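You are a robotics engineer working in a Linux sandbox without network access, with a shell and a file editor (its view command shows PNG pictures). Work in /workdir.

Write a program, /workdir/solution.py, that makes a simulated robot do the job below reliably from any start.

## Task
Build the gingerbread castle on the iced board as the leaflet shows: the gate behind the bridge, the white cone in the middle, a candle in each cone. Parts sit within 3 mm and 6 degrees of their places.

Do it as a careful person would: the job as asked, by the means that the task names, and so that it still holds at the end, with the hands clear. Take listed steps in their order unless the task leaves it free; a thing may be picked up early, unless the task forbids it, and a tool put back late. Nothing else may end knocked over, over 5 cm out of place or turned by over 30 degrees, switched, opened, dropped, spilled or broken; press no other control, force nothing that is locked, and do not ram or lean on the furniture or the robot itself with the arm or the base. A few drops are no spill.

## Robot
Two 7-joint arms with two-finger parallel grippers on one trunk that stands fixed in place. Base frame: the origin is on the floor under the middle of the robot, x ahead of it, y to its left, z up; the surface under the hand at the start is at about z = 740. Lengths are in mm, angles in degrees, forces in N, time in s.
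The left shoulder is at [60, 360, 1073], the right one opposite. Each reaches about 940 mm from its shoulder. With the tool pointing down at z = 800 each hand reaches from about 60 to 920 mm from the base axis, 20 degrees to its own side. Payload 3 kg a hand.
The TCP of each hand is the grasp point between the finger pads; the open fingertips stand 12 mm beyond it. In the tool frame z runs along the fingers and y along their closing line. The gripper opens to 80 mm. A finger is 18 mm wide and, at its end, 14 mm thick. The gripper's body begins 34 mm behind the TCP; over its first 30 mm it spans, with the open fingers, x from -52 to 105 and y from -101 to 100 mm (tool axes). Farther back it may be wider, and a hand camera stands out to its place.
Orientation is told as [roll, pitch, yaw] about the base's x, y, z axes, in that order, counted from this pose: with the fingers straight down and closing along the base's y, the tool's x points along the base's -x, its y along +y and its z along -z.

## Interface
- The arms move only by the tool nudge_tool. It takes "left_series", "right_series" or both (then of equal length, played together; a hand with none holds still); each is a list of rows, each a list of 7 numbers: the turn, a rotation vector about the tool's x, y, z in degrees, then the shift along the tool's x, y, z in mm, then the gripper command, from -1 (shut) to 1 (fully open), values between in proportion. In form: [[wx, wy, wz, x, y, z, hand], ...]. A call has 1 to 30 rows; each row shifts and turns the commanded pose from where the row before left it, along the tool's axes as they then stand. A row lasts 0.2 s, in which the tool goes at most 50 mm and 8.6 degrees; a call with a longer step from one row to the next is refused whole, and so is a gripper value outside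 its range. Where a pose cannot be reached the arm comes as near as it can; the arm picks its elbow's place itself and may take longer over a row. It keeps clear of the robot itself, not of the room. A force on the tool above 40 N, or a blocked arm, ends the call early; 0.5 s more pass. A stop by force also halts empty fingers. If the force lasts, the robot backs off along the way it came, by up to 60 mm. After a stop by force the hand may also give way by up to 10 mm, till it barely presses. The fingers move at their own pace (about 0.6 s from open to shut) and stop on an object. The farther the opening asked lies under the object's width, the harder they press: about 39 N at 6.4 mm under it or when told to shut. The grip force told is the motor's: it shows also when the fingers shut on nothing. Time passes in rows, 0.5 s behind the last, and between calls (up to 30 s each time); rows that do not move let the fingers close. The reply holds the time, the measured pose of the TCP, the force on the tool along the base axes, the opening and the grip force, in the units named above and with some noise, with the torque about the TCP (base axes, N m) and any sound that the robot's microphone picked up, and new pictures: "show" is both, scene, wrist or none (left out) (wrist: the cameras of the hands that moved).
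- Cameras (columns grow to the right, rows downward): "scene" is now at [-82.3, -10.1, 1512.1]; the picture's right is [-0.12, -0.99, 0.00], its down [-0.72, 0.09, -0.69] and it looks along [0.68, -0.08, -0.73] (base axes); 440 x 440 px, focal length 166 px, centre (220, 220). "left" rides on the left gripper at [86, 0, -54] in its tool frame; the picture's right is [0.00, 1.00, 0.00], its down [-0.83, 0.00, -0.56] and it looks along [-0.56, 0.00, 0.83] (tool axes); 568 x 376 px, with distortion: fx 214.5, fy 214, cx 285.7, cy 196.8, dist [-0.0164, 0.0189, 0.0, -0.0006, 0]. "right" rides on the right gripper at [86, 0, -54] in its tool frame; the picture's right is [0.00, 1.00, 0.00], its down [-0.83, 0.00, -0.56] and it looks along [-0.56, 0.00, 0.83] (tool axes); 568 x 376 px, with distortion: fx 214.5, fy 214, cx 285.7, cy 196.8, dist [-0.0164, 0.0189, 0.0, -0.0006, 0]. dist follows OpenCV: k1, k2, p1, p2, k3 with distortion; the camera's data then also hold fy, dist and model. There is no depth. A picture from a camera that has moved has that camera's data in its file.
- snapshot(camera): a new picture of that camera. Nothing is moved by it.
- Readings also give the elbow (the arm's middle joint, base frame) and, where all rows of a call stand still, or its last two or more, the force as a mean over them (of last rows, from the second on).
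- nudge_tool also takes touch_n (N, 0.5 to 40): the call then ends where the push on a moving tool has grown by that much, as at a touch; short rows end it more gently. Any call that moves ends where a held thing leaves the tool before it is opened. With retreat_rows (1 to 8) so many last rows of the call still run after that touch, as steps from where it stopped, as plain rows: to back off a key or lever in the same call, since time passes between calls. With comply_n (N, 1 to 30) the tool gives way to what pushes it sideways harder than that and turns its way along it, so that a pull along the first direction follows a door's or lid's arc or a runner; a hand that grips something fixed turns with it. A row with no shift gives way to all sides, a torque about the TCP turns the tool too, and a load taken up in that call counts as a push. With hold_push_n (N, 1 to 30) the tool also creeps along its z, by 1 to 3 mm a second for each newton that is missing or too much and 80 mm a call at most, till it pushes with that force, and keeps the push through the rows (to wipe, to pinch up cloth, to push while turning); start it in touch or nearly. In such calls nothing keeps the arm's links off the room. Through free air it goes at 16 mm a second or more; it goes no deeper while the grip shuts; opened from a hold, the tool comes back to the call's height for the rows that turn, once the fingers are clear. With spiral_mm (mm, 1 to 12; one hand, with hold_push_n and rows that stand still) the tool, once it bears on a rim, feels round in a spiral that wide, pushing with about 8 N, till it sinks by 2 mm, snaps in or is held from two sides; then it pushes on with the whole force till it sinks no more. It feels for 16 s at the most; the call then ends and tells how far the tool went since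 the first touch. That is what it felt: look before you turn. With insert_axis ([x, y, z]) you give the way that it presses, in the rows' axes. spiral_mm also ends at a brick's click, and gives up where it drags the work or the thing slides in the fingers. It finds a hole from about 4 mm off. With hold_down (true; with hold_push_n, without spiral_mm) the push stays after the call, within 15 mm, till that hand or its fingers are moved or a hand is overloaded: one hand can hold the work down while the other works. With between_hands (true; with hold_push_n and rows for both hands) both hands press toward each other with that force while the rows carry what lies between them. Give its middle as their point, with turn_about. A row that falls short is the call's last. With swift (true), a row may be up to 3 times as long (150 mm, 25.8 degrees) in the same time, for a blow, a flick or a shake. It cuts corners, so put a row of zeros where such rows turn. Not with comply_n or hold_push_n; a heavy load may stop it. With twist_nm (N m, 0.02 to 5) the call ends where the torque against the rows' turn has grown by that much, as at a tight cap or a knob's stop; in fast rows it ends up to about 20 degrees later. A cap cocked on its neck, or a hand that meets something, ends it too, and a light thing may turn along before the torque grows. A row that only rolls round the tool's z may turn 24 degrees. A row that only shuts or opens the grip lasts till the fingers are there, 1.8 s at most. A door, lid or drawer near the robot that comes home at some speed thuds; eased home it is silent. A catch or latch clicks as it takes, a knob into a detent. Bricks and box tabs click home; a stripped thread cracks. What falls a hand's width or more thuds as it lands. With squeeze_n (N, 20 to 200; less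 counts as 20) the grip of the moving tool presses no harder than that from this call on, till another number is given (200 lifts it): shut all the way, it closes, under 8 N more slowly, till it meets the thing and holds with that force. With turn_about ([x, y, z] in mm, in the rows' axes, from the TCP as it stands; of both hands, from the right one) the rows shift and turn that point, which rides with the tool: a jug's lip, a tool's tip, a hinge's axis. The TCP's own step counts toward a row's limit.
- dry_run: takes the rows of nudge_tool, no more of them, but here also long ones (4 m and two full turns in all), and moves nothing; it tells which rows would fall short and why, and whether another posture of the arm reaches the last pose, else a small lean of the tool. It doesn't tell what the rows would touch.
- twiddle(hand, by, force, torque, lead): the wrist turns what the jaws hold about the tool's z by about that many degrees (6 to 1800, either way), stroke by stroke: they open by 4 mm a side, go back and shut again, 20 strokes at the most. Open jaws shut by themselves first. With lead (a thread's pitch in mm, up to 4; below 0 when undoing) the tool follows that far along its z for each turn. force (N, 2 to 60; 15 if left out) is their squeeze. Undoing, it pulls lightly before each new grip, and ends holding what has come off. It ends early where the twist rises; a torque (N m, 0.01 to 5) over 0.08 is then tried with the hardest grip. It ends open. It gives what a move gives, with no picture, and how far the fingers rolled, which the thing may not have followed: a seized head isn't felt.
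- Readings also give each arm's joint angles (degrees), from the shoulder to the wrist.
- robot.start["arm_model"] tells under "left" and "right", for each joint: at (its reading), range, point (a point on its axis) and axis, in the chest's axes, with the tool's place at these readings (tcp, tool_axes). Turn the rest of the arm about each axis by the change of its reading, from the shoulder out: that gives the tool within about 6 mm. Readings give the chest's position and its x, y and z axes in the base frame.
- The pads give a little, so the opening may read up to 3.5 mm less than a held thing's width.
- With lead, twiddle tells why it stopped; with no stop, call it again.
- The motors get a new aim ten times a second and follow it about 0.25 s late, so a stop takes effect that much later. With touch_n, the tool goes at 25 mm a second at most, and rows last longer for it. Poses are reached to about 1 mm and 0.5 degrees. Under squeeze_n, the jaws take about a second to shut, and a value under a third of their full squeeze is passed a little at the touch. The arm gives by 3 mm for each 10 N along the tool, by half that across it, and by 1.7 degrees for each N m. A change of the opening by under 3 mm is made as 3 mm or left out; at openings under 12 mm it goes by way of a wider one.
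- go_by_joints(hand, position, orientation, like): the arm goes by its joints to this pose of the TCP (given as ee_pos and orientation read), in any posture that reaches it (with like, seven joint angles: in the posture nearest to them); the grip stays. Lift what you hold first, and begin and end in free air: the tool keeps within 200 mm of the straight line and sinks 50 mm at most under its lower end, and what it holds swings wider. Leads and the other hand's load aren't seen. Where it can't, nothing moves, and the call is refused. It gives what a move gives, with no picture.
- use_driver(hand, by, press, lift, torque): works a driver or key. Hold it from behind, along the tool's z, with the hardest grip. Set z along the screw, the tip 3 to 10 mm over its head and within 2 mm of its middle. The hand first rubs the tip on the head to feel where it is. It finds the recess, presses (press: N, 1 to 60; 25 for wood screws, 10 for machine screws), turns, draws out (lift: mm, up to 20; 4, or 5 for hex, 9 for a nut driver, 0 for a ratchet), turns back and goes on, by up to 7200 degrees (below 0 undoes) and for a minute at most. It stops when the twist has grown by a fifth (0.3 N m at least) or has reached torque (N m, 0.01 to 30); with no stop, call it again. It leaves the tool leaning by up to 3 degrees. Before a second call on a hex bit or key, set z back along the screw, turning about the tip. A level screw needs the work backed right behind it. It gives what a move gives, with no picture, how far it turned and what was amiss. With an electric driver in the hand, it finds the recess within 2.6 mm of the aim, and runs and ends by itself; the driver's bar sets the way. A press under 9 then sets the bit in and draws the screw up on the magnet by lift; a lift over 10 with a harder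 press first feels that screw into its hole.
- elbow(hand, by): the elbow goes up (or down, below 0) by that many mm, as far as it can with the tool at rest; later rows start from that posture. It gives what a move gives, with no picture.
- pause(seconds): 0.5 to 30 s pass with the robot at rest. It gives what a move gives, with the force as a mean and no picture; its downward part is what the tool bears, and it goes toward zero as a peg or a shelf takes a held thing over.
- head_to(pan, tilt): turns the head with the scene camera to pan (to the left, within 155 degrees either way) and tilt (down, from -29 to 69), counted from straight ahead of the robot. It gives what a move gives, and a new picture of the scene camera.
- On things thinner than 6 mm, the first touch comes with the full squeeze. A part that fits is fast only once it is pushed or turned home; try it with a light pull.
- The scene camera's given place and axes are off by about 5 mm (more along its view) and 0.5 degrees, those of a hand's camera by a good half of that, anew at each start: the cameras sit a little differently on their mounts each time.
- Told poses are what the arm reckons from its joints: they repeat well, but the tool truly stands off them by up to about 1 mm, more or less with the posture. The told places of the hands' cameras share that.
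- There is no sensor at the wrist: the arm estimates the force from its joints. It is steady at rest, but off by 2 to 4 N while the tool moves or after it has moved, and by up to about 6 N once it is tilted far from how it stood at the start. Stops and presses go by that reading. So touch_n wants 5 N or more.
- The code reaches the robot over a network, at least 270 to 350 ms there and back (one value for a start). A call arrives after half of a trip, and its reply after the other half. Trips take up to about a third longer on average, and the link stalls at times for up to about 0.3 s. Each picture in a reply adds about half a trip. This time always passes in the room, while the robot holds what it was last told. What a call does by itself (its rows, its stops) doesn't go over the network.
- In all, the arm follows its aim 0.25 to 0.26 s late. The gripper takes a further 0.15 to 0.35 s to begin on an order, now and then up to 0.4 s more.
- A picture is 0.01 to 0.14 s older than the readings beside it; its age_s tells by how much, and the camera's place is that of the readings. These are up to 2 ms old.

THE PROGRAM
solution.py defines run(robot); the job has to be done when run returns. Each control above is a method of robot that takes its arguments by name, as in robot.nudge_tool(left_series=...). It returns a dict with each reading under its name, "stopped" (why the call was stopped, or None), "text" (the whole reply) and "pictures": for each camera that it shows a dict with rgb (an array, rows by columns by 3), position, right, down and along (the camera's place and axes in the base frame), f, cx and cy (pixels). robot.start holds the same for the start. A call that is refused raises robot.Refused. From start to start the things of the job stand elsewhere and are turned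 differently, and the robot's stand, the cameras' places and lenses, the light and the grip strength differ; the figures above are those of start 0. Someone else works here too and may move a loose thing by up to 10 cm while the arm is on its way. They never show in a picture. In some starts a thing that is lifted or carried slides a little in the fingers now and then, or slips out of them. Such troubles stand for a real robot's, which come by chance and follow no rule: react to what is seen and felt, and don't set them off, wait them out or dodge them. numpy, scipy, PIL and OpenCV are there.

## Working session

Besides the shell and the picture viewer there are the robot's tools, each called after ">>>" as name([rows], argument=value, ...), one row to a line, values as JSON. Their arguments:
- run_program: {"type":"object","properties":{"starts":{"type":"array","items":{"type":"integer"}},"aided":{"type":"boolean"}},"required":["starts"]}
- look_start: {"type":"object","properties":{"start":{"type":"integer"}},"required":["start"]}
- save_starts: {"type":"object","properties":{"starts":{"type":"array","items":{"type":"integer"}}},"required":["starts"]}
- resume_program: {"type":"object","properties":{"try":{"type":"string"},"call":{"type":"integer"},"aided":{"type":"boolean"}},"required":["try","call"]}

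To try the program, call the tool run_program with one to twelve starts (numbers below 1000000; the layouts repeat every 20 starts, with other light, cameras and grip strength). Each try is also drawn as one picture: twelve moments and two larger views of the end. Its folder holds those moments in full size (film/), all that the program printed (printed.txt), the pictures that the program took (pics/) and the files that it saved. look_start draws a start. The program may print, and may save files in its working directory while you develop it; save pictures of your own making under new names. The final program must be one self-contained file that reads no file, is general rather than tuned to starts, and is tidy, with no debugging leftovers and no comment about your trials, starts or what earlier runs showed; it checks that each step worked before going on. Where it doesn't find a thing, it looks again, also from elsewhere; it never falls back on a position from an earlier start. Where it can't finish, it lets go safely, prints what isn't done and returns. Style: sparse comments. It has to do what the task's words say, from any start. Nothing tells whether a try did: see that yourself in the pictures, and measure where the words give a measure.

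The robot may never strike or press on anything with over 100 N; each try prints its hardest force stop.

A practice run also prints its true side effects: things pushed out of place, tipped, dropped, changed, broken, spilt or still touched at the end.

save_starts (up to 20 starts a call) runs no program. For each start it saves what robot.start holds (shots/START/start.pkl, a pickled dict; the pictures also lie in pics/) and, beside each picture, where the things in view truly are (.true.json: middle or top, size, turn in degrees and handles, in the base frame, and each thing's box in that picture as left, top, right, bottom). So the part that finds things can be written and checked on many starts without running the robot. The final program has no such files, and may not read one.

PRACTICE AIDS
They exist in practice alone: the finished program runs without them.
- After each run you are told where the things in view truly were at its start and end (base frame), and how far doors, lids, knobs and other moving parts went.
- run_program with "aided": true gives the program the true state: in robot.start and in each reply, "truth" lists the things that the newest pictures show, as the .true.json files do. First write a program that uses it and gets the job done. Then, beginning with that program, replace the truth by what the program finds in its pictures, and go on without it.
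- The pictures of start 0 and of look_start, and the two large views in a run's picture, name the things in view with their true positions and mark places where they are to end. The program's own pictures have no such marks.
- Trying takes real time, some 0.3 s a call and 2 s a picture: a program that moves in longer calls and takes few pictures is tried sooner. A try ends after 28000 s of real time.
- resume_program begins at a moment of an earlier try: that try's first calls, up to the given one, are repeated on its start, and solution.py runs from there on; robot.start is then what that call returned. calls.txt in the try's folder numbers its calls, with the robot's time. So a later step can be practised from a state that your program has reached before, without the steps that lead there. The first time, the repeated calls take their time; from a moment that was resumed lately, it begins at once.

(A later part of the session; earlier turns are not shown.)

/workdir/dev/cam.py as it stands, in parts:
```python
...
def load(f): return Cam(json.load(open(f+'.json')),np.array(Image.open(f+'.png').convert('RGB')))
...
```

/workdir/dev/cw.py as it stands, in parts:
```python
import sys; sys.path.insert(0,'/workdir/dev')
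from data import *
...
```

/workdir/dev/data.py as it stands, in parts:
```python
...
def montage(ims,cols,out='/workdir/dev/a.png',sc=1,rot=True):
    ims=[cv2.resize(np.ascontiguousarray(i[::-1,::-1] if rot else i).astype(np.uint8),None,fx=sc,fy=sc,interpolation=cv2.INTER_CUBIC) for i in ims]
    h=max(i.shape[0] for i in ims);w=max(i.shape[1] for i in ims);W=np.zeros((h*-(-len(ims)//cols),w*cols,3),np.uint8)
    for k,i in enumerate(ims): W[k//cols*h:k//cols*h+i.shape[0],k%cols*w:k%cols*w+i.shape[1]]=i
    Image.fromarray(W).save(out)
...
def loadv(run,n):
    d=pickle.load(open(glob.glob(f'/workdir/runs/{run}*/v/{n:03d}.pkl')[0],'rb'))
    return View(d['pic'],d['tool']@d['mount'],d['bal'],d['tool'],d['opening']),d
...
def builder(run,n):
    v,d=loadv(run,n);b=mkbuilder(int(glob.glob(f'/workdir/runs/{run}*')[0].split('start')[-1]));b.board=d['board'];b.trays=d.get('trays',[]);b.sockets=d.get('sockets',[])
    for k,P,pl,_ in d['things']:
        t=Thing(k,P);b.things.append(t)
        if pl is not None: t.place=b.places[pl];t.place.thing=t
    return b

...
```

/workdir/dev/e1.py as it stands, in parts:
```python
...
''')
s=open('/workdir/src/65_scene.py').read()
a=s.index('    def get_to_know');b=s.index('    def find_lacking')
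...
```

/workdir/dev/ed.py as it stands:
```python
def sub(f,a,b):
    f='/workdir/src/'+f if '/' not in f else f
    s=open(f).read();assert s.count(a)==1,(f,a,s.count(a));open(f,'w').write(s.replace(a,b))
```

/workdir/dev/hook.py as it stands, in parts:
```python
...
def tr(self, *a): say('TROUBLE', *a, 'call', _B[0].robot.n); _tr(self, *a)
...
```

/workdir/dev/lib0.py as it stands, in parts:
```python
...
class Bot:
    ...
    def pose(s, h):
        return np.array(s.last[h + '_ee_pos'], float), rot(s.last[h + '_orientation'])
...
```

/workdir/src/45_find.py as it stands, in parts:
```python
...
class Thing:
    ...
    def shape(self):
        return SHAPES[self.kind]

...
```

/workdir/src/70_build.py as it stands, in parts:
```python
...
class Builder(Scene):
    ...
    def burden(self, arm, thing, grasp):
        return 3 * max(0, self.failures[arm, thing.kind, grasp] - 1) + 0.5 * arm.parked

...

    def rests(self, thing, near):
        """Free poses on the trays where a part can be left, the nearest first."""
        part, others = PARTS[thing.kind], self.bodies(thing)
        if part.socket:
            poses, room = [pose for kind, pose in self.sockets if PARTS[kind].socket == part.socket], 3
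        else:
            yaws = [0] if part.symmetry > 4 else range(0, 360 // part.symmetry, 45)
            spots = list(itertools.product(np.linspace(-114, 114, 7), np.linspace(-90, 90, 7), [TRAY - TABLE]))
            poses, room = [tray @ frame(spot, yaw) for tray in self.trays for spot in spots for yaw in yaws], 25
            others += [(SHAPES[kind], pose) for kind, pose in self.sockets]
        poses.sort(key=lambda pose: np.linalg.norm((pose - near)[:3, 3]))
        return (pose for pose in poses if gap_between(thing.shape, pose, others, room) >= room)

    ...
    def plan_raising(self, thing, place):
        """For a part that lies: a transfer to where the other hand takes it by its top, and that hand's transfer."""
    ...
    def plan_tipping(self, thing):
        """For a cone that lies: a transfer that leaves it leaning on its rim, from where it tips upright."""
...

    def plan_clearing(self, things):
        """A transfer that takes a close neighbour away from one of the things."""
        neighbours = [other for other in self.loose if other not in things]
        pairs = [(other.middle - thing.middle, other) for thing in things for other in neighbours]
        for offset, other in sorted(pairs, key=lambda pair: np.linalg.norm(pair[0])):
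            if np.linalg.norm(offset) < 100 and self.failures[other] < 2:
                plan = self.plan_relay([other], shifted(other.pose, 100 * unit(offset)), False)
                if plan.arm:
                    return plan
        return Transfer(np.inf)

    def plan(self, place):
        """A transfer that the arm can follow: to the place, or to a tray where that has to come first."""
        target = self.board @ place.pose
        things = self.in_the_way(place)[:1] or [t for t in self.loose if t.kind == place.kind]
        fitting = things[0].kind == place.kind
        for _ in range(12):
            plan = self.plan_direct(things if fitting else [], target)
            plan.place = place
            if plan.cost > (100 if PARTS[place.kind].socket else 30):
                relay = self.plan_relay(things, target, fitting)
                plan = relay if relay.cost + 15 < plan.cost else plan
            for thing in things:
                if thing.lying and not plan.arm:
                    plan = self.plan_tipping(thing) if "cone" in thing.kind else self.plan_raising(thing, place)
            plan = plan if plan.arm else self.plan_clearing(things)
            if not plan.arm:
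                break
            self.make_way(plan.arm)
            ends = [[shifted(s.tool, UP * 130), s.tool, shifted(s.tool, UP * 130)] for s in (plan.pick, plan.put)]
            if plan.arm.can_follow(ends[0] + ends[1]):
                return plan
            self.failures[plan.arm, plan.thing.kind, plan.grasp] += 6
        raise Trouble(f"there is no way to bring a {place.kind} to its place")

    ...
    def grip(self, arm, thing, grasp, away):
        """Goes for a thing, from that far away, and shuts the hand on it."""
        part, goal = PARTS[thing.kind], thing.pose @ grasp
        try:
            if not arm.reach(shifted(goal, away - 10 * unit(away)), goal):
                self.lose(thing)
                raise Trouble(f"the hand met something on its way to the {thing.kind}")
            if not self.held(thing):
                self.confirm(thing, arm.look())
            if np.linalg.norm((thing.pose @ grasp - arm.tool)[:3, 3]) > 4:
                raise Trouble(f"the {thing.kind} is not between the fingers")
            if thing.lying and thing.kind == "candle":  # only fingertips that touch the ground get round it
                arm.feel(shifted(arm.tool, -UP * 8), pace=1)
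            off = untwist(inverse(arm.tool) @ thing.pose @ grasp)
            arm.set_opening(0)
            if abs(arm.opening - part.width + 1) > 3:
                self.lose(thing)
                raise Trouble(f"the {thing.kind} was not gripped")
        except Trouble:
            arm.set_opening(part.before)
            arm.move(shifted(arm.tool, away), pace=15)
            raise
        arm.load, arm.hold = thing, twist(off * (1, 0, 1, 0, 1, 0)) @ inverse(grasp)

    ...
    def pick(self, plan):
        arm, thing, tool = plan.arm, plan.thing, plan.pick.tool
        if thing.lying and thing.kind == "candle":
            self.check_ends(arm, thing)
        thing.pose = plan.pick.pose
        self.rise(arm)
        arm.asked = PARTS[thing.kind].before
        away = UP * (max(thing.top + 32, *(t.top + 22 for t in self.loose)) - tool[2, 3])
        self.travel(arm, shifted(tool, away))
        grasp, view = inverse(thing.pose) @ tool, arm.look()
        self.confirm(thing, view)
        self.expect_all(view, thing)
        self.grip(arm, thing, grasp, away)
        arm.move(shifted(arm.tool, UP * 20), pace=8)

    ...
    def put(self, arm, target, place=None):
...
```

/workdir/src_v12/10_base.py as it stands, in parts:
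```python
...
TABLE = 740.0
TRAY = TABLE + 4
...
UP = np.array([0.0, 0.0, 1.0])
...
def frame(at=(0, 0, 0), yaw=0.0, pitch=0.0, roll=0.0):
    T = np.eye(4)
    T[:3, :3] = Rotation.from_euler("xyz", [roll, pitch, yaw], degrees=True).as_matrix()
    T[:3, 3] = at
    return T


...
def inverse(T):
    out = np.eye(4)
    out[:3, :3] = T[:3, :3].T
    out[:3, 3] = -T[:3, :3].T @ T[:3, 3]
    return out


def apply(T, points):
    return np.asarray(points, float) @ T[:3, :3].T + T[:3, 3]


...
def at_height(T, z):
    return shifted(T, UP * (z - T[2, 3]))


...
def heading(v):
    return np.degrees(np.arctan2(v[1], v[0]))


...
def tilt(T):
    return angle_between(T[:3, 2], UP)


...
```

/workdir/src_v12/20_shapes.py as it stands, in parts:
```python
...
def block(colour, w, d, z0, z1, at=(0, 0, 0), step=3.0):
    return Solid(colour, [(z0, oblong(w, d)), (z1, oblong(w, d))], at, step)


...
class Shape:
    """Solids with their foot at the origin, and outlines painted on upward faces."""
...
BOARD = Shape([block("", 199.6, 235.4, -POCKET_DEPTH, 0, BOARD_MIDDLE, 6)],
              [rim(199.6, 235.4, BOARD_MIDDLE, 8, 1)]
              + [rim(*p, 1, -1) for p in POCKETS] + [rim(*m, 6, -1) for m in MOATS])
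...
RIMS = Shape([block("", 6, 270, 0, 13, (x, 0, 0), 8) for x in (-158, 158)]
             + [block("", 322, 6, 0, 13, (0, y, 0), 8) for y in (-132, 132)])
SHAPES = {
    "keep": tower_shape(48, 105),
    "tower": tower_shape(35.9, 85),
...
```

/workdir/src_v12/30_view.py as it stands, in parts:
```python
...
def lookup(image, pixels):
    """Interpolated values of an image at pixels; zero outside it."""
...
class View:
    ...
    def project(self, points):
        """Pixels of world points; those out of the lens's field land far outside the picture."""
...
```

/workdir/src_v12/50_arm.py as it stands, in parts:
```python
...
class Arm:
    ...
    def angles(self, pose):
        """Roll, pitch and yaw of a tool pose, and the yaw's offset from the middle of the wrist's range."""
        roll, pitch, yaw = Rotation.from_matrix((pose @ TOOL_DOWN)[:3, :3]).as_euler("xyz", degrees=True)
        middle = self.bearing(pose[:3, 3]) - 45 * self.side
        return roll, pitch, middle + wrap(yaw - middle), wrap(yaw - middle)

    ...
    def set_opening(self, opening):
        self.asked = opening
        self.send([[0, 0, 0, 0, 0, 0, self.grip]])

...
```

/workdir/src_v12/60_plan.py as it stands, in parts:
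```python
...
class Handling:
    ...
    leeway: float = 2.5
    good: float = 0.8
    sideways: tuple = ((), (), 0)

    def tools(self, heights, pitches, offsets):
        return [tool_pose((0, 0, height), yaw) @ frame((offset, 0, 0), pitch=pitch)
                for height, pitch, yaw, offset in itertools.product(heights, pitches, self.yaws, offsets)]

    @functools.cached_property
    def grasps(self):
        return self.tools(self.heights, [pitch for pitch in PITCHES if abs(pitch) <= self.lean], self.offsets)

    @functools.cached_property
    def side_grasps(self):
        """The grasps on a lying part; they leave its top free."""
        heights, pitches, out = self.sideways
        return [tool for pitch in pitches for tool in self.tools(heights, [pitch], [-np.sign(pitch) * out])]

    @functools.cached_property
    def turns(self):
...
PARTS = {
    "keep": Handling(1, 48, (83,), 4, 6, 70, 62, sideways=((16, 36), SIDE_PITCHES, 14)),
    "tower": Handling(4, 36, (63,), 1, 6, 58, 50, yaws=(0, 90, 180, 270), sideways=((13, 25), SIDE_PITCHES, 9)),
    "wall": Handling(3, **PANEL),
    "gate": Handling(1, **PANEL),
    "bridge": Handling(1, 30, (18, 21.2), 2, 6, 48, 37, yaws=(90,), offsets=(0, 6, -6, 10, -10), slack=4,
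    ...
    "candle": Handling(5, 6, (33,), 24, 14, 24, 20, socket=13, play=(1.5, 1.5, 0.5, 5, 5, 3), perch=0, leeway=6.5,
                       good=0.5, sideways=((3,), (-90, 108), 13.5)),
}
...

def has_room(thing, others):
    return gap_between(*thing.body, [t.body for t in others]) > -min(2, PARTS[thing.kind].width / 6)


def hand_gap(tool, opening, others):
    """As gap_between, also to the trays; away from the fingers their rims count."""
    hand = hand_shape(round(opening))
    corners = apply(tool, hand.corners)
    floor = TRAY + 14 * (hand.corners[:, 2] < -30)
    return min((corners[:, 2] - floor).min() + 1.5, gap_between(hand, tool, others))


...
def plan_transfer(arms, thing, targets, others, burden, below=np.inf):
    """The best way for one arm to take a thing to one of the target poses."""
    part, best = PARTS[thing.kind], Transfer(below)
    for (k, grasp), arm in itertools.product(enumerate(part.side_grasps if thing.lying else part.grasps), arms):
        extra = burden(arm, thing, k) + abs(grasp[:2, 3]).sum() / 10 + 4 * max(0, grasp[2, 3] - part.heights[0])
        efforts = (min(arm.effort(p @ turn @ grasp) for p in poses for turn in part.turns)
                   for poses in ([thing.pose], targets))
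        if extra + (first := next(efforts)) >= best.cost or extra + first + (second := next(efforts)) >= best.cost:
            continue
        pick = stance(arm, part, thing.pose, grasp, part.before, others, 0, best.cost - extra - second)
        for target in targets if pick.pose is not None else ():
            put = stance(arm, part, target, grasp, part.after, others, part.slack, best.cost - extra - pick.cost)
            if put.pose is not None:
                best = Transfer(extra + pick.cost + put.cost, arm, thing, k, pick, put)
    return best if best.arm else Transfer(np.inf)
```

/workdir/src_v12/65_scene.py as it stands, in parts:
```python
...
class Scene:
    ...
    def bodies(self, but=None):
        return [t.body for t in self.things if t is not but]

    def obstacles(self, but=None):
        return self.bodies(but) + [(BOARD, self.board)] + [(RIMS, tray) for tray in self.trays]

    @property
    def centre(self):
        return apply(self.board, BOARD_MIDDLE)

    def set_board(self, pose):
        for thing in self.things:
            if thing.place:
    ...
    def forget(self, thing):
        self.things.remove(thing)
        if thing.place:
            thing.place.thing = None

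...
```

```bash
cd /workdir && cat > dev/cw6.py <<'EOF'
import sys; sys.path.insert(0,'/workdir/dev')
from cw import *
ims=[]
for s in [100,101,102,104,105,106]:
    L=open(f'/workdir/runs/037_start{s}/log.txt').read().split('\n'); n=0;k=0
    for l in L:
        m=re.match(r'  look (\d+)',l)
        if m: n=int(m.group(1))
        if 'met something' in l and k<(2 if s in(101,106) else 1):
            k+=1
            for j in (n-1,n):
                v,d=loadv(f'037_start{s}',j); im=np.ascontiguousarray(np.uint8(v.rgb)[::-1,::-1][20:320,100:470]); cv2.putText(im,f'{s}/{j}',(2,18),0,.6,(255,0,0),2); ims.append(im)
montage(ims,4,rot=False)
EOF
python3 dev/cw6.py; for s in 102 104 105 106 107 108 113 114; do echo == $s; awk '/DROP/{p=1} p' runs/037_start$s/log.txt | grep -E 'DROP|search .*candle|RAISE|STRIPES|TROUBLE|stop ' | grep -v slipped | cut -c1-170 | awk '!s[substr($0,1,30)]++' | head -16; done
```

```text
== 102
DROP candle [ 521.5 -202.7  835. ]
  search 1.4s [('candle', 457, -170, 741, 54, 88)] unsure []
DROP candle [ 490.8 -316.1  833.6]
  search 1.9s [('candle', 515, -318, 746, 129, 89)] unsure []
DROP candle [ 454.4 -421.1  837.5]
    stop right None ['heard: thud'] [1.7, -1.7, 1.7] t=953 [ 453.9 -421.8  887.5] open 24.1
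TROUBLE not found: candle call 485
    stop right stopped in row 10 (right hand): touch [] [-0.1, -0.9, 2.6] t=1119 [614.7  39.3 906.4] open 6.1
PLAN 17 candle right RAISE True g4 [-27.7  28.1  22.8 108.7] cost 53.9 grasp 0 [-0.2 85.7] [-35.  55.] short 0.0 1.7s
    STRIPES 1.06 dist 194 [ 515.7 -318.2  746.1] [0.1 1.  0. ]
TROUBLE the hand met something on its way to the candle call 539
  search 2.3s [('candle', 515, -317, 746, 84, 88)] unsure []
    STRIPES 1.09 dist 194 [ 515.8 -317.7  746.3] [0.1 1.  0. ]
  search 2.4s [('candle', 515, -317, 746, 86, 87)] unsure []
    STRIPES 0.81 dist 193 [ 515.7 -317.8  746.6] [0.1 1.  0. ]
  search 2.2s [('candle', 516, -318, 745, 83, 87)] unsure []
== 104
DROP candle [ 521.4 -376.2  812.1]
  search 1.5s [('candle', 500, -374, 746, 59, 87)] unsure []
DROP candle [ 504.5 -336.4  816.2]
  search 1.9s [('candle', 543, -348, 746, -117, 88), ('candle', 506, -375, 749, -119, 93)] unsure []
    stop right None ['heard: thud'] [0.5, 0.7, 1.0] t=930 [ 444.  -271.6  822.2] open 23.8
DROP candle [ 444.  -271.6  822.2]
TROUBLE not found: candle call 485
PLAN 16 candle right RAISE True g4 [-27.7  28.1  22.8 108.7] cost 63.4 grasp 0 [ 4.  59.1] [-35.  55.] short 0.0 1.8s
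    STRIPES 2.08 dist 193 [ 506.2 -375.6  749.1] [ 0.5  0.9 -0.1]
    stop right stopped in row 4 (right hand): touch [] [0.4, 0.1, 0.9] t=1118 [ 504.4 -370.2  779.1] open 23.0
TROUBLE the hand met something on its way to the candle call 541
  search 2.2s [('candle', 507, -375, 746, -98, 90)] unsure []
TROUBLE there is no way to bring a candle to its place call 572
== 105
DROP candle [ 473.4 -399.5  820.2]
    stop right None ['heard: thud'] [-0.3, -1.1, -2.3] t=823 [ 472.8 -399.4  870.3] open 24.0
TROUBLE not found: candle call 434
DROP candle [ 521.9 -412.2  836.3]
  search 2.3s [('candle', 576, -431, 747, 178, 87)] unsure []
DROP candle [ 463.6 -469.5  822.6]
  search 2.8s [('candle', 402, -422, 744, 135, 90)] unsure []
PLAN 17 candle right RAISE True g4 [-27.7  28.1  22.8 108.7] cost 69.1 grasp 0 [ -2.3 173.3] [-35.  55.] short 0.0 1.3s
    STRIPES 1.36 dist 191 [ 576.8 -431.5  747.7] [-1.   0.1  0. ]
    stop right stopped in row 5 (right hand): touch [] [-1.4, -1.3, -1.0] t=1224 [ 574.7 -431.6  772.7] open 23.6
TROUBLE the hand met something on its way to the candle call 579
  search 3.0s [('candle', 576, -431, 747, -133, 89)] unsure []
    STRIPES 1.54 dist 191 [ 402.8 -422.3  744.2] [ 0.7  0.7 -0. ]
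PLAN 15 candle right RAISE True g4 [-27.7  28.1  22.8 108.7] cost 72.0 grasp 0 [ -0.2 173.3] [-35.  55.] short 0.0 3.0s
    STRIPES 2.15 dist 191 [ 576.4 -431.5  747.9] [-1.   0.1  0. ]
  search 2.6s [('candle', 576, -431, 748, -132, 89)] unsure []
== 106
DROP candle [ 386.5 -361.1  833.2]
  search 1.9s [('candle', 378, -366, 746, 82, 88)] unsure []
DROP candle [ 373.2 -425.4  813.4]
    stop right None ['heard: thud'] [0.8, 1.2, -1.4] t=852 [ 373.1 -425.5  862.9] open 23.9
TROUBLE not found: candle call 458
DROP candle [ 458.  -282.4  813.3]
  search 1.3s [('candle', 424, -226, 744, -172, 90), ('candle', 378, -365, 751, 82, 88)] unsure []
PLAN 15 candle right RAISE True g4 [-27.7  28.1  22.8 108.7] cost 61.6 grasp 0 [-1.8 80.4] [-35.  55.] short 0.0 1.6s
    STRIPES 0.00 dist 192 [ 378.5 -366.4  746.2] [0.2 1.  0. ]
    stop right stopped in row 4 (right hand): touch [] [0.5, 0.4, -1.6] t=1077 [ 379.3 -364.7  772.8] open 23.9
TROUBLE the hand met something on its way to the candle call 537
  search 1.4s [('candle', 379, -365, 742, 82, 83)] unsure []
PLAN 15 candle left RAISE True g4 [  27.7   28.1  -22.8 -108.7] cost 57.9 grasp 0 [ 0.6 26.3] [-35. -55.] short 0.0 3.9s
    STRIPES 2.44 dist 255 [ 424.4 -227.   744.5] [ 0.9  0.4 -0. ]
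    stop left stopped in row 8 (left hand): touch [] [-0.1, 0.3, 1.1] t=1169 [ 427.6 -226.1  752.7] open 23.8
PLAN 16 candle right RAISE False g4 [-27.7  28.1  22.8 108.7] cost 92.8 grasp 0 [-1.8 87.3] [-35.  55.] short 0.0 6.5s
== 107
DROP candle [ 431.4 -350.8  829.2]
  search 1.6s [('candle', 434, -357, 747, -110, 91)] unsure []
DROP candle [ 472.  -301.3  830. ]
  search 1.3s [('candle', 460, -280, 753, 54, 94)] unsure []
DROP candle [ 479.2 -498.2  832.7]
  search 1.8s [('candle', 532, -530, 747, 140, 89)] unsure []
    stop right stopped in row 10 (right hand): touch [] [-1.4, 0.0, 2.9] t=1035 [558.3 -30.7 906.7] open 5.8
TROUBLE there is no way to bring a candle to its place call 521
== 108
DROP candle [ 389.  -395.   817.5]
    stop right None ['heard: thud'] [-0.5, 0.9, 0.2] t=888 [ 388.7 -394.5  867.7] open 24.1
TROUBLE not found: candle call 445
DROP candle [ 417.4 -291.6  835.7]
    stop left None ['left hand out of reach, approached as far as the arm can: row 1 (row 1: the arm would meet the other arm; short by 7.0 mm and 0.0 degrees)'] [-0.5, 0
TROUBLE the left arm fell short call 458
== 113
DROP candle [ 486.6 -361.8  827.4]
    stop right None ['heard: thud, thud'] [-0.4, -0.5, -1.9] t=834 [ 486.3 -362.3  877.3] open 24.1
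TROUBLE not found: candle call 440
DROP candle [ 495.6 -244.8  840.3]
  search 1.8s [('candle', 494, -240, 759, -101, 104)] unsure ['candle']
  search 2.6s [('candle', 494, -240, 759, -101, 104)] unsure ['candle']
  search 3.2s [('candle', 493, -242, 759, -100, 105)] unsure []
DROP candle [ 453.  -337.7  832.4]
  search 2.6s [('candle', 419, -293, 744, 6, 74)] unsure []
PLAN 17 candle right RAISE True g4 [-27.7  28.1  22.8 108.7] cost 61.1 grasp 0 [15.  76.6] [-35.  55.] short 0.0 1.9s
    STRIPES 1.17 dist 254 [ 493.3 -242.7  759.9] [ 0.2  0.9 -0.3]
    stop right stopped in row 8 (right hand): touch [] [-0.9, -0.9, -1.5] t=1258 [ 495.  -235.6  765.6] open 24.1
PLAN 16 candle right RAISE True g4 [-27.7  28.1  22.8 108.7] cost 62.9 grasp 0 [-15.3   5.5] [-35.  55.] short 0.0 2.7s
    STRIPES 1.99 dist 191 [ 419.7 -294.2  744.3] [1.  0.1 0.3]
    stop left stopped in row 5 (left hand): touch [] [0.4, 0.3, 1.6] t=1398 [578.3 -91.1 920.9] open 5.9
== 114
DROP candle [ 561.7 -423.8  834.8]
  search 1.5s [('candle', 608, -434, 747, 34, 90)] unsure []
DROP candle [ 565.7 -431.6  827.3]
  search 1.9s [('candle', 581, -434, 748, -122, 88)] unsure ['candle']
  search 2.3s [('candle', 581, -435, 747, -123, 83)] unsure []
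DROP candle [ 568.5 -480.5  834.6]
  search 1.8s [('candle', 600, -491, 747, -106, 89)] unsure []
TROUBLE there is no way to bring a candle to its place call 539
```

View /workdir/dev/a.png

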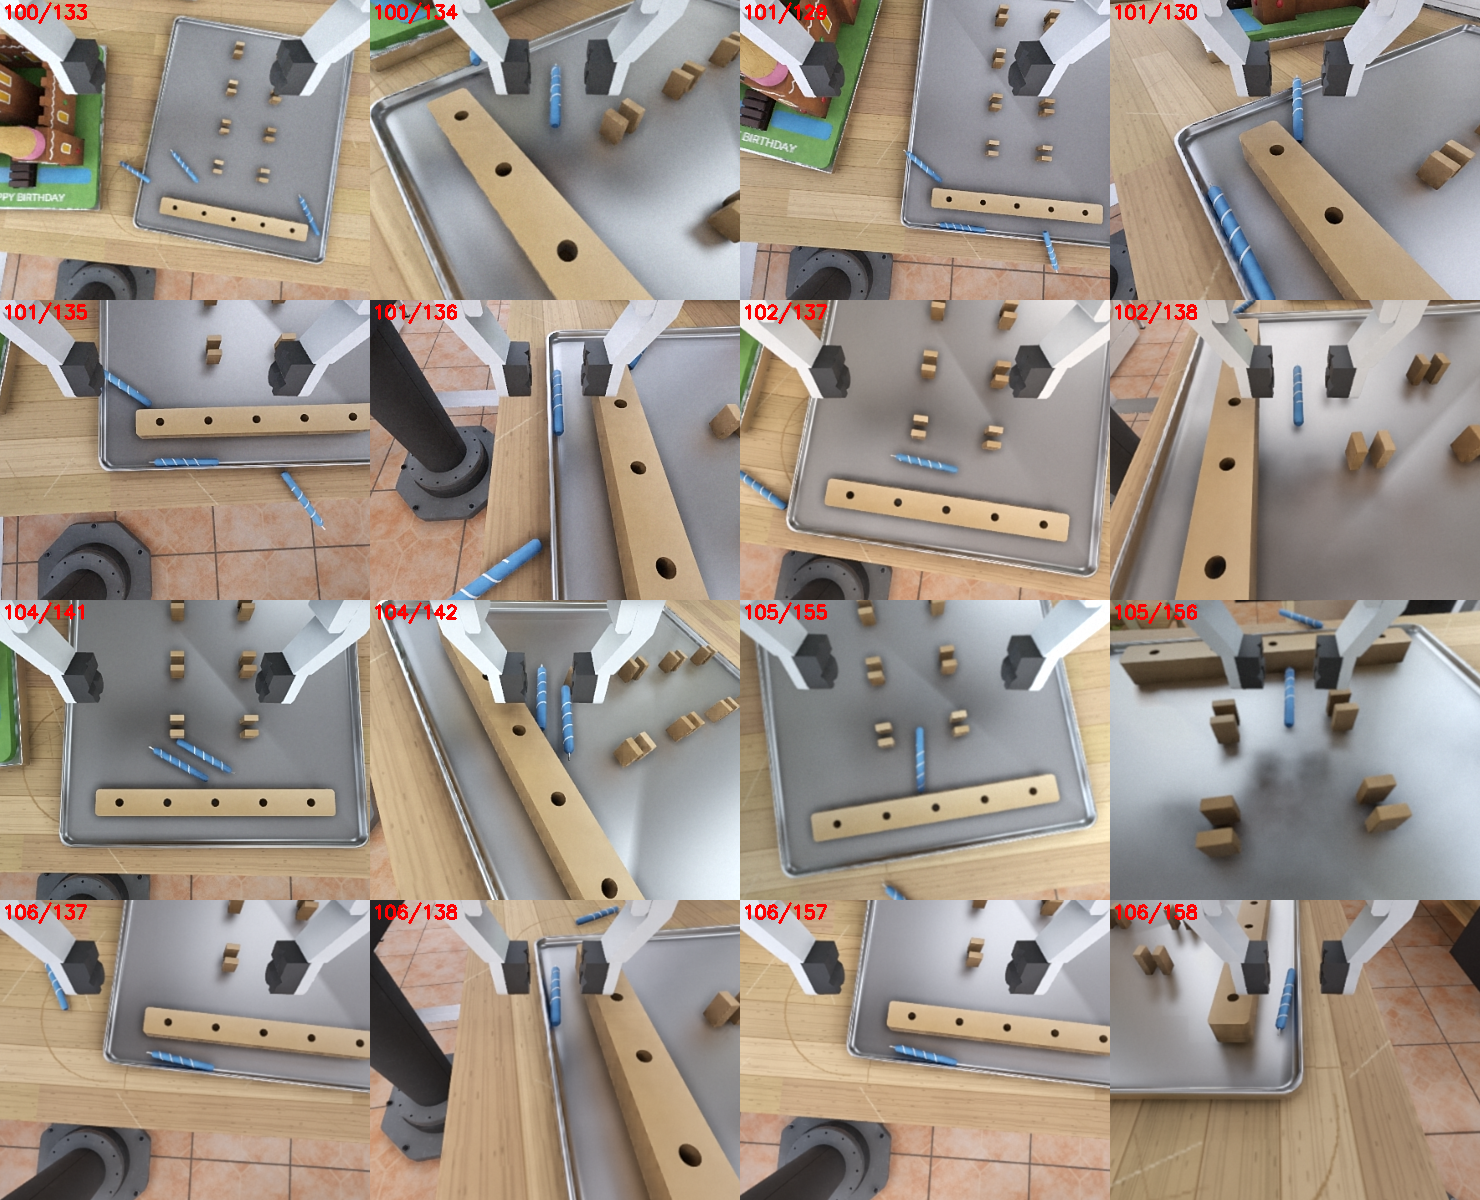

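```bash
cd /workdir && grep -n -B7 -A4 -E 'stop .*(above|over|40 N|force on the tool (was|exceed))' runs/037_start101/log.txt | grep -v '   fit' | cut -c1-260 | tail -24; echo; grep -n 'stop ' runs/037_start101/log.txt | grep -v touch | cut -c1-300; echo == 108;  awk '/DROP/{p++} p>1' runs/037_start108/log.txt | grep -v '   fit' | cut -c1-330 | head -12; echo == 113; awk '/DROP/{p++} p>2' runs/037_start113/log.txt | grep -E 'RAISE|TROUBLE|stop|feel|STRIPES' | cut -c1-160 | head -40 | tail -26
```

```text
510-  look 150 right [ 523.4 -331.2  924.5] [ 0.1 30.2  3.4] open 80.1 t=1234 elb [ 221. -359. 1357.]
513-    STRIPES 1.98 dist 266 [ 467.8 -354.4  747.7] [0.7 0.8 0. ]
514-  look 151 right [ 469.8 -352.3  783.3] [ 0.  -0.7 48.8] open 24.1 t=1241 elb [ 229. -362. 1352.]
517:    stop right stopped in row 4 (right hand): the force on the tool passed its limit at 40 N (the readings are from after the stop) [] [-0.4, 0.6, 1.4] t=1243 [ 469.5 -352.9  772.3] open 24.1
518-    feel True err [-0.2 -0.6 11.1] [-0.   0.2  0.2] F [-0.4, 0.6, 1.4]
519-    stop right stopped in row 2 (right hand): touch [] [1.0, -1.1, 1.3] t=1244 [ 469.3 -352.9  772.1] open 24.1
520-    feel True err [-0.4 -0.6 10.9] [-0.   0.1  0.2] F [1.0, -1.1, 1.3]
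521-TROUBLE the hand met something on its way to the candle call 588

517:    stop right stopped in row 4 (right hand): the force on the tool passed its limit at 40 N (the readings are from after the stop) [] [-0.4, 0.6, 1.4] t=1243 [ 469.5 -352.9  772.3] open 24.1
== 108
DROP candle [ 417.4 -291.6  835.7]
    stop left None ['left hand out of reach, approached as far as the arm can: row 1 (row 1: the arm would meet the other arm; short by 7.0 mm and 0.0 degrees)'] [-0.5, 0.1, 1.0] t=995 [ 417.4 -291.6  835.6] open 23.8
TROUBLE the left arm fell short call 458
PLAN 18 candle left direct cost 0.0 grasp 0 [  -0. -105.] [  0.  -66.2] short 0.0 0.4s
    stop left None ['left hand out of reach, approached as far as the arm can: row 1 (row 1: the arm would meet the other arm; short by 8.0 mm and 0.0 degrees)'] [-0.5, 0.2, 1.0] t=998 [ 417.4 -291.6  835.6] open 23.8
TROUBLE the left arm fell short call 460
    stop left None ['left hand out of reach, approached as far as the arm can: row 1 (row 1: the arm would meet the other arm; short by 12.0 mm and 0.0 degrees)'] [-0.5, 0.1, 1.0] t=1000 [ 417.4 -291.6  835.7] open 23.8
TROUBLE the left arm fell short call 462
    stop left None ['left hand out of reach, approached as far as the arm can: row 1 (row 1: the arm would meet the other arm; short by 12.0 mm and 0.0 degrees)'] [-0.5, 0.1, 1.0] t=1001 [ 417.4 -291.6  835.6] open 23.8
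TROUBLE the left arm fell short call 463
    stop left None ['left hand out of reach, approached as far as the arm can: row 1 (row 1: the arm would meet the other arm; short by 12.0 mm and 0.0 degrees)'] [-0.5, 0.1, 1.0] t=1003 [ 417.4 -291.6  835.7] open 23.8
TROUBLE the left arm fell short call 464
== 113
    feel True err [0.3 0.7 2.6] [-0.1 -0.  -0.1] F [-0.9, -0.9, -1.5]
    feel False err [-0.4 -0.1  0.5] [0.1 0.2 0. ] F [2.2, 1.1, 0.2]
    feel False err [0.1 0.2 0.8] [0.  0.  0.3] F [-0.4, 1.1, 1.6]
    feel False err [ 0.  -0.1 -0.6] [ 0.4 -0.2 -0.2] F [-0.4, 2.0, 1.6]
    feel False err [ 0.4 -0.4  2.4] [-0.2  0.2 -0. ] F [-0.3, 2.7, 5.3]
PLAN 16 candle right RAISE True g4 [-27.7  28.1  22.8 108.7] cost 62.9 grasp 0 [-15.3   5.5] [-35.  55.] short 0.0 2.7s
    STRIPES 1.99 dist 191 [ 419.7 -294.2  744.3] [1.  0.1 0.3]
    feel False err [0.4 0.3 0.1] [ 0.1 -0.4  0. ] F [-2.7, 0.5, -1.5]
    stop right stopped in row 8 (right hand): touch [] [-2.0, 0.0, -0.7] t=1342 [ 419.2 -294.4  753.6] open 23.2
    feel True err [-0.1 -0.4  3.4] [-0.   0.1  0. ] F [-2.0, 0.0, -0.7]
    feel False err [ 0.1 -0.4  0.1] [-0.   0.1  0.1] F [1.5, 2.2, 0.8]
    feel False err [-0.3  0.5  0.2] [0.1 0.1 0.1] F [1.0, 0.8, -0.1]
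    feel False err [ 0.5 -0.1 -0.4] [ 0.1 -0.4  0.1] F [0.0, 0.5, 0.8]
    stop left stopped in row 5 (left hand): touch [] [0.4, 0.3, 1.6] t=1398 [578.3 -91.1 920.9] open 5.9
    feel True err [ 1.4 -0.2 16.3] [-0.1 -0.1  0.1] F [0.4, 0.3, 1.6]
    stop left stopped in row 5 (left hand): touch [] [0.8, 0.7, 1.1] t=1400 [577.2 -90.7 920.2] open 5.9
    feel True err [ 0.3  0.2 15.6] [ 0.  -0.5  0. ] F [0.8, 0.7, 1.1]
    feel False err [0.3 0.2 0.2] [ 0.3  0.  -0.1] F [2.2, 2.1, 1.7]
    stop left stopped in row 5 (left hand): touch [] [0.1, 1.9, 0.5] t=1407 [577.2 -91.8 920.7] open 5.9
    feel True err [ 0.1 -0.9 16. ] [-0.2 -0.2  0.1] F [0.1, 1.9, 0.5]
    stop left stopped in row 5 (left hand): touch [] [-0.6, 1.5, 1.2] t=1409 [577.5 -91.4 920.7] open 5.9
    feel True err [ 0.4 -0.5 16. ] [ 0.2 -0.1 -0.1] F [-0.6, 1.5, 1.2]
    feel False err [-0.5  0.2  0.7] [-0.2  0.4  0. ] F [0.7, 1.2, 1.7]
    feel False err [ 0.1 -0.3  0. ] [ 0.3 -0.1 -0.2] F [1.4, 1.3, 1.7]
    feel False err [0.8 0.  2.4] [-0.1 -0.2  0.1] F [0.5, 2.3, 6.7]
TROUBLE not found: candle call 695
```

```bash
cd /workdir && cat > dev/rk.py <<'EOF'
import sys; sys.path.insert(0,'/workdir/dev')
from cw import *
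v,d=loadv('037_start102',137); v2,_=loadv('037_start102',138)
tray=[t for t in d['trays'] if t[1,3]<0][0]
for k,P in d['sockets']: print(k,apply(inverse(tray),P[:3,3]),heading((inverse(tray)@P)[:3,0]))
for s in (100,101,104,105,106,114):
    _,e=loadv(f'037_start{s}',60); tr=[t for t in e['trays'] if t[1,3]<0][0]; print(s,round(heading(tr[:3,0])),[tuple(np.round(apply(inverse(tr),P[:3,3])[:2]).astype(int).tolist()) for k,P in e['sockets']])
ims=[]
for view in (v,loadv('037_start102',134)[0]):
  for z in (744,761):
    S=4; xs,ys=np.meshgrid(np.arange(-165,15,1/S),np.arange(-110,110,1/S),indexing='ij')
    im=np.ascontiguousarray(np.uint8(lookup(view.rgb,view.project(apply(at_height(tray,z),np.stack([xs,ys,0*xs],-1))))))
    for x in range(-160,15,20): cv2.line(im,(0,(x+165)*S),(12,(x+165)*S),(255,0,0)); cv2.putText(im,str(x),(14,(x+165)*S+4),0,.4,(255,0,0))
    for y in range(-100,110,20): cv2.line(im,((y+110)*S,0),((y+110)*S,12),(255,0,0)); cv2.putText(im,str(y),((y+110)*S-10,24),0,.4,(255,0,0))
    ims.append(im)
montage(ims[1::2],2,rot=False)
EOF
python3 dev/rk.py
```

```text
wall [-53.11  -0.16   4.  ] 90.37756609958939
wall [4.7  0.19 4.  ] 90.35699994498539
wall [120.64   0.88   4.  ] 90.6053825876174
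gate [62.83  0.58  4.  ] 90.39562256106325
candle [-119.47   39.36    4.  ] -3.8906142646218845e-06
candle [-119.65   79.23    4.  ] 6.989069235995646e-06
candle [-118.57  -40.51    4.  ] -2.798738826179399e-06
candle [-118.49  -80.51    4.  ] -3.0416371816486696e-06
candle [-119.25   -0.67    4.  ] -8.021755002100972e-07
100 -6 [(59, 0), (117, 1), (-56, -1), (1, 0), (-123, 39), (-122, -41), (-124, 79), (-123, -1), (-122, -82)]
101 -2 [(-56, -2), (117, -1), (2, -1), (60, -1), (-122, -2), (-122, -82), (-123, 78), (-122, 38), (-122, -42)]
104 0 [(120, 3), (62, 2), (-54, 1), (4, 2), (-120, 0), (-120, 40), (-119, -40), (-119, -80), (-121, 80)]
105 2 [(59, 1), (-56, 0), (118, 1), (2, 1), (-122, -40), (-123, 40), (-122, 0), (-123, 80), (-122, -80)]
106 -3 [(-55, -1), (61, -1), (119, 0), (3, 0), (-121, 79), (-121, -81), (-121, -41), (-121, 39), (-121, -1)]
114 0 [(4, -1), (-54, 0), (120, -2), (62, -2), (-120, 81), (-121, -79), (-121, -39), (-120, 1), (-120, 40)]
```

View /workdir/dev/a.png

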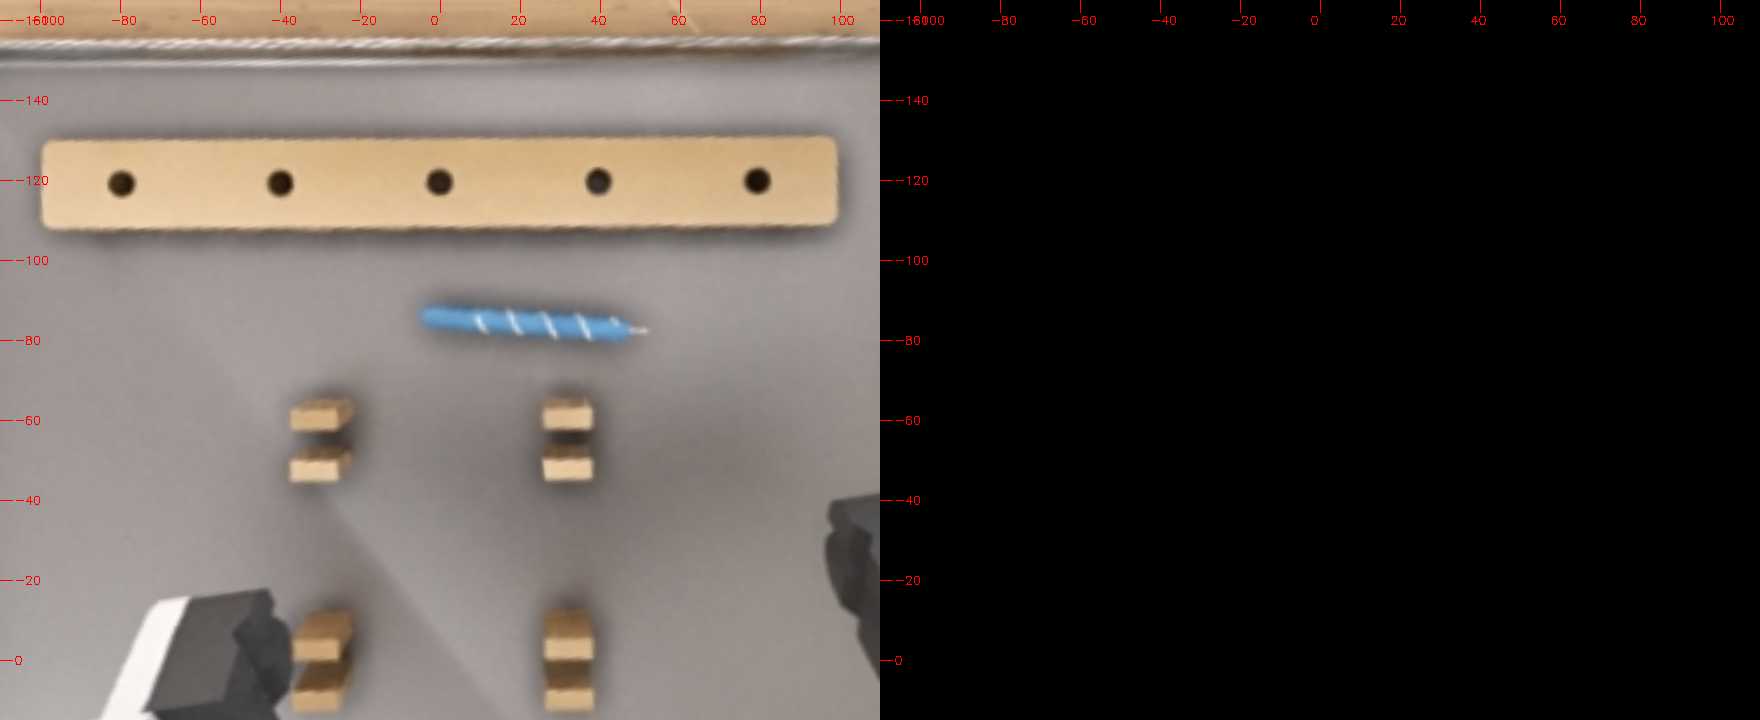

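```bash
cd /workdir && python3 - <<'EOF'
import sys; sys.path.insert(0,'dev')
from ed import sub
sub('src/20_shapes.py','''SHAPES = {
''','''BAR = Shape([block("", 40, 22, 0, 16)])
PEGS = Shape([block("", 12, 17.5, 0, 20, (x, 0, 0)) for x in (-31, 31)])
SHAPES = {
''')
sub('src/65_scene.py','''    def obstacles(self, but=None):
        return self.bodies(but) + [(BOARD, self.board)] + [(RIMS, tray) for tray in self.trays]
''','''    def obstacles(self, but=None):
        """All that is in the way; the low racks count only for a thing that lies."""
        fixed = [(BOARD, self.board)] + [(RIMS, tray) for tray in self.trays]
        if but and but.lying:
            row = [pose[:3, 3] for kind, pose in self.sockets if kind == "candle"]
            fixed += [(BAR, frame(at, heading(row[0] - row[-1]))) for at in row]
            fixed += [(PEGS, pose) for kind, pose in self.sockets if kind != "candle"]
        return self.bodies(but) + fixed
''')
sub('src/60_plan.py','''    @functools.cached_property
    def side_grasps(self):
        """The grasps on a lying part; they leave its top free."""
''','''    @functools.cached_property
    def side_grasps(self):
        """The grasps on a lying part; the first ones leave its top free."""
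''')
sub('src/60_plan.py','sideways=((3,), (-90, 108), 13.5))','sideways=((3, 10, 22, 36, 50), (-90, 90, 108), 13.5))')
sub('src/60_plan.py','''    for (k, grasp), arm in itertools.product(enumerate(part.side_grasps if thing.lying else part.grasps), arms):
        extra = burden(arm, thing, k) + abs(grasp[:2, 3]).sum() / 10 + 4 * max(0, grasp[2, 3] - part.heights[0])
''','''    grasps = part.side_grasps if thing.lying else part.grasps
    for (k, grasp), arm in itertools.product(enumerate(grasps), arms):
        extra = burden(arm, thing, k) + abs(grasp[:2, 3]).sum() / 10 + 4 * max(0, (grasp - grasps[0])[2, 3])
''')
sub('src/60_plan.py','grasp, part.before, others, 0,','grasp, opening_for(thing), others, 0,')
sub('src/60_plan.py','''def has_room(thing, others):
''','''def opening_for(thing):
    part = PARTS[thing.kind]
    return part.width + 8 if thing.lying else part.before


def has_room(thing, others):
''')
sub('src/70_build.py','''    def rests(self, thing, near):
        """Free poses on the trays where a part can be left, the nearest first."""
        part, others = PARTS[thing.kind], self.bodies(thing)
        if part.socket:
            poses, room = [pose for kind, pose in self.sockets if PARTS[kind].socket == part.socket], 3
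        else:
            yaws = [0] if part.symmetry > 4 else range(0, 360 // part.symmetry, 45)
            spots = list(itertools.product(np.linspace(-114, 114, 7), np.linspace(-90, 90, 7), [TRAY - TABLE]))
            poses, room = [tray @ frame(spot, yaw) for tray in self.trays for spot in spots for yaw in yaws], 25
''','''    def rests(self, thing, near, flat=False):
        """Free poses on the trays where a part can be left, standing or flat, the nearest first."""
        part, others = PARTS[thing.kind], self.bodies(thing)
        if part.socket and not flat:
            poses, room = [pose for kind, pose in self.sockets if PARTS[kind].socket == part.socket], 3
        else:
            turns = [frame(yaw=yaw) for yaw in range(0, 360 // part.symmetry, 45)]
            if flat:
                turns = [frame(UP * part.width / 2, yaw, 90) @ frame(-thing.shape.middle) for yaw in range(0, 360, 90)]
            spots = list(itertools.product(np.linspace(-114, 114, 7), np.linspace(-90, 90, 7), [TRAY - TABLE]))
            poses, room = [tray @ frame(spot) @ turn for tray in self.trays for spot in spots for turn in turns], 25
''')
sub('src/70_build.py','''    def plan_clearing(self, things):
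''','''    def plan_lying(self, thing, place):
        """Stands a lying part up; a candle that has no room for that is first laid down in the open."""
        plan = self.plan_tipping(thing) if "cone" in thing.kind else self.plan_raising(thing, place)
        if plan.arm or thing.kind != "candle" or self.failures[thing] > 1:
            return plan
        rests = list(itertools.islice(self.rests(thing, thing.pose, flat=True), 16))
        return plan_transfer(self.arms, thing, rests, self.obstacles(thing), self.burden) if rests else plan

    def plan_clearing(self, things):
''')
sub('src/70_build.py','''plan = self.plan_tipping(thing) if "cone" in thing.kind else self.plan_raising(thing, place)
            plan = plan if''','''plan = self.plan_lying(thing, place)
            plan = plan if''')
sub('src/70_build.py','''            arm.set_opening(part.before)
''','''            arm.set_opening(opening_for(thing))
''')
sub('src/70_build.py','''        arm.asked = PARTS[thing.kind].before
        away =''','''        arm.asked = opening_for(thing)
        away =''')
EOF
cat > dev/lcp.py <<'EOF'
import sys,time; sys.path.insert(0,'/workdir/dev')
from cw import *
from multiprocessing import Pool
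def cases():
    out=[]
    for r in sorted(glob.glob('/workdir/runs/037_*')):
        fs=sorted(glob.glob(r+'/v/*.pkl')); seen=[]
        for f in fs[95:]:
            d=pickle.load(open(f,'rb'))
            for k,P,pl,h in d['things']:
                if k=='candle' and not h and tilt(P)>60 and P[2,3]<775:
                    m=apply(P,(0,0,28))
                    if all(np.linalg.norm(m-q)>9 for q in seen): seen.append(m); out.append((r.split('/')[-1],int(f[-7:-4]),P))
    return out
def one(c):
    run,n,P=c; b=builder(run,n); b.sites=[0,0]
    for t in list(b.loose):
        if t.lying or t.pose[2,3]>760: b.forget(t)
    t=Thing('candle',P); b.things.append(t); t0=time.time(); place=b.places[17]
    p=b.plan_lying(t,place); tray=[x for x in b.trays if x[1,3]<0][0]
    s=f"{run[-3:]} {apply(inverse(tray),t.middle).round()} dir {heading((inverse(tray)@P)[:3,2]):4.0f} tilt {tilt(P):3.0f} "
    if not p.arm: return s+'NONE %.0fs'%(time.time()-t0)
    g=PARTS['candle'].side_grasps[p.grasp]
    s+=f"{'raise' if p.then else 'SHIFT'} {p.arm.name} z{g[2,3]:.0f} g{p.grasp} rpy {np.round(p.arm.angles(p.pick.tool)[:3])} gap {hand_gap(p.pick.tool,14,b.obstacles(t)):.1f} cost {p.cost:.0f} {time.time()-t0:.0f}s"
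    if not p.then:
        t.pose=p.put.pose; q=b.plan_raising(t,place); s+=f" -> {apply(inverse(tray),t.middle).round()} {'raise' if q.arm else 'STUCK'}"
    return s
if __name__=='__main__':
    import os
    if not os.path.exists('/workdir/dev/lc.pkl'): pickle.dump(cases(),open('/workdir/dev/lc.pkl','wb'))
    for s in Pool(2).imap(one,pickle.load(open('/workdir/dev/lc.pkl','rb'))): print(s)
EOF
python3 dev/lcp.py
```

```text
100 [ -99. -108.    7.] dir   35 tilt  91 SHIFT right z50 g4 rpy [15.  1. 29.] gap 3.5 cost 196 5s -> [-38. -90.   7.] raise
100 [-65.  78.   7.] dir   52 tilt  90 SHIFT right z22 g2 rpy [-0. -0. 46.] gap 5.0 cost 79 15s -> [-38. -90.   7.] raise
100 [-83. 147.  11.] dir   71 tilt 103 raise right z3 g0 rpy [-1. 13. 66.] gap 4.8 cost 58 2s
101 [-83. 115.  12.] dir   54 tilt  84 SHIFT right z22 g2 rpy [-0. -6. 54.] gap 3.4 cost 81 7s -> [-38. -90.   7.] raise
101 [-157.   59.   10.] dir   89 tilt  92 raise right z3 g0 rpy [ 0.  2. 87.] gap 2.9 cost 58 2s
101 [-171.  -50.   13.] dir -154 tilt 106 raise right z3 g5 rpy [ -0. -16.  25.] gap 5.8 cost 95 3s
101 [-191.  -44.    4.] dir -146 tilt  93 SHIFT right z22 g7 rpy [ 0. -3. 32.] gap 5.5 cost 79 5s -> [-38. -90.   7.] raise
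101 [-82. 104.   8.] dir   50 tilt  89 SHIFT right z22 g2 rpy [-0. -1. 49.] gap 6.4 cost 79 7s -> [-38. -90.   7.] raise
102 [-132.  165.    2.] dir   63 tilt  89 SHIFT right z22 g2 rpy [-0. -1. 63.] gap 3.5 cost 81 13s -> [-38. -90.   7.] raise
102 [-84.  21.   6.] dir   86 tilt  90 SHIFT right z10 g1 rpy [15. -0. 86.] gap 2.5 cost 37 9s -> [-38. -90.   7.] raise
104 [-98.  30.   8.] dir   64 tilt  88 NONE 4s
104 [-80.   9.   7.] dir -120 tilt  89 SHIFT right z22 g7 rpy [-0.  1. 60.] gap 7.9 cost 77 7s -> [-38. -90.   7.] raise
105 [-81.   6.   9.] dir  172 tilt  88 SHIFT right z22 g7 rpy [15.  2. -7.] gap 3.8 cost 84 7s -> [-38. -90.   7.] raise
105 [-207.   33.    4.] dir   41 tilt  90 raise right z3 g0 rpy [ 0.  0. 42.] gap 5.6 cost 58 2s
106 [-152.   64.    7.] dir   83 tilt  88 NONE 4s
106 [-93. 190.   4.] dir   29 tilt  91 raise right z3 g0 rpy [ 0.  1. 26.] gap 5.8 cost 55 4s
106 [-154.   63.   16.] dir   85 tilt  77 SHIFT right z50 g4 rpy [  0. -13.  82.] gap 2.9 cost 195 10s -> [-38. -90.   7.] raise
107 [-141.   86.    7.] dir   65 tilt  92 NONE 3s
107 [-140.  114.   11.] dir -121 tilt  94 raise left z3 g0 rpy [   0.    4. -121.] gap 3.1 cost 58 4s
107 [ -82. -121.    7.] dir -165 tilt  90 NONE 3s
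113 [-118.  147.   12.] dir   77 tilt 105 raise right z3 g0 rpy [-0. 15. 77.] gap 5.9 cost 58 3s
113 [-171.   68.   12.] dir    6 tilt  75 raise right z3 g0 rpy [  0. -15.   6.] gap 4.0 cost 59 3s
114 [-74.  36.   8.] dir -141 tilt  90 NONE 3s
114 [-94.  30.   9.] dir -121 tilt  88 SHIFT right z3 g5 rpy [-15.   2.  59.] gap 3.3 cost 8 2s -> [-38. -90.   7.] STUCK
114 [-71. -28.   8.] dir -111 tilt  90 SHIFT right z3 g5 rpy [-0.  0. 69.] gap 3.0 cost 5 3s -> [-38. -90.   7.] STUCK
```

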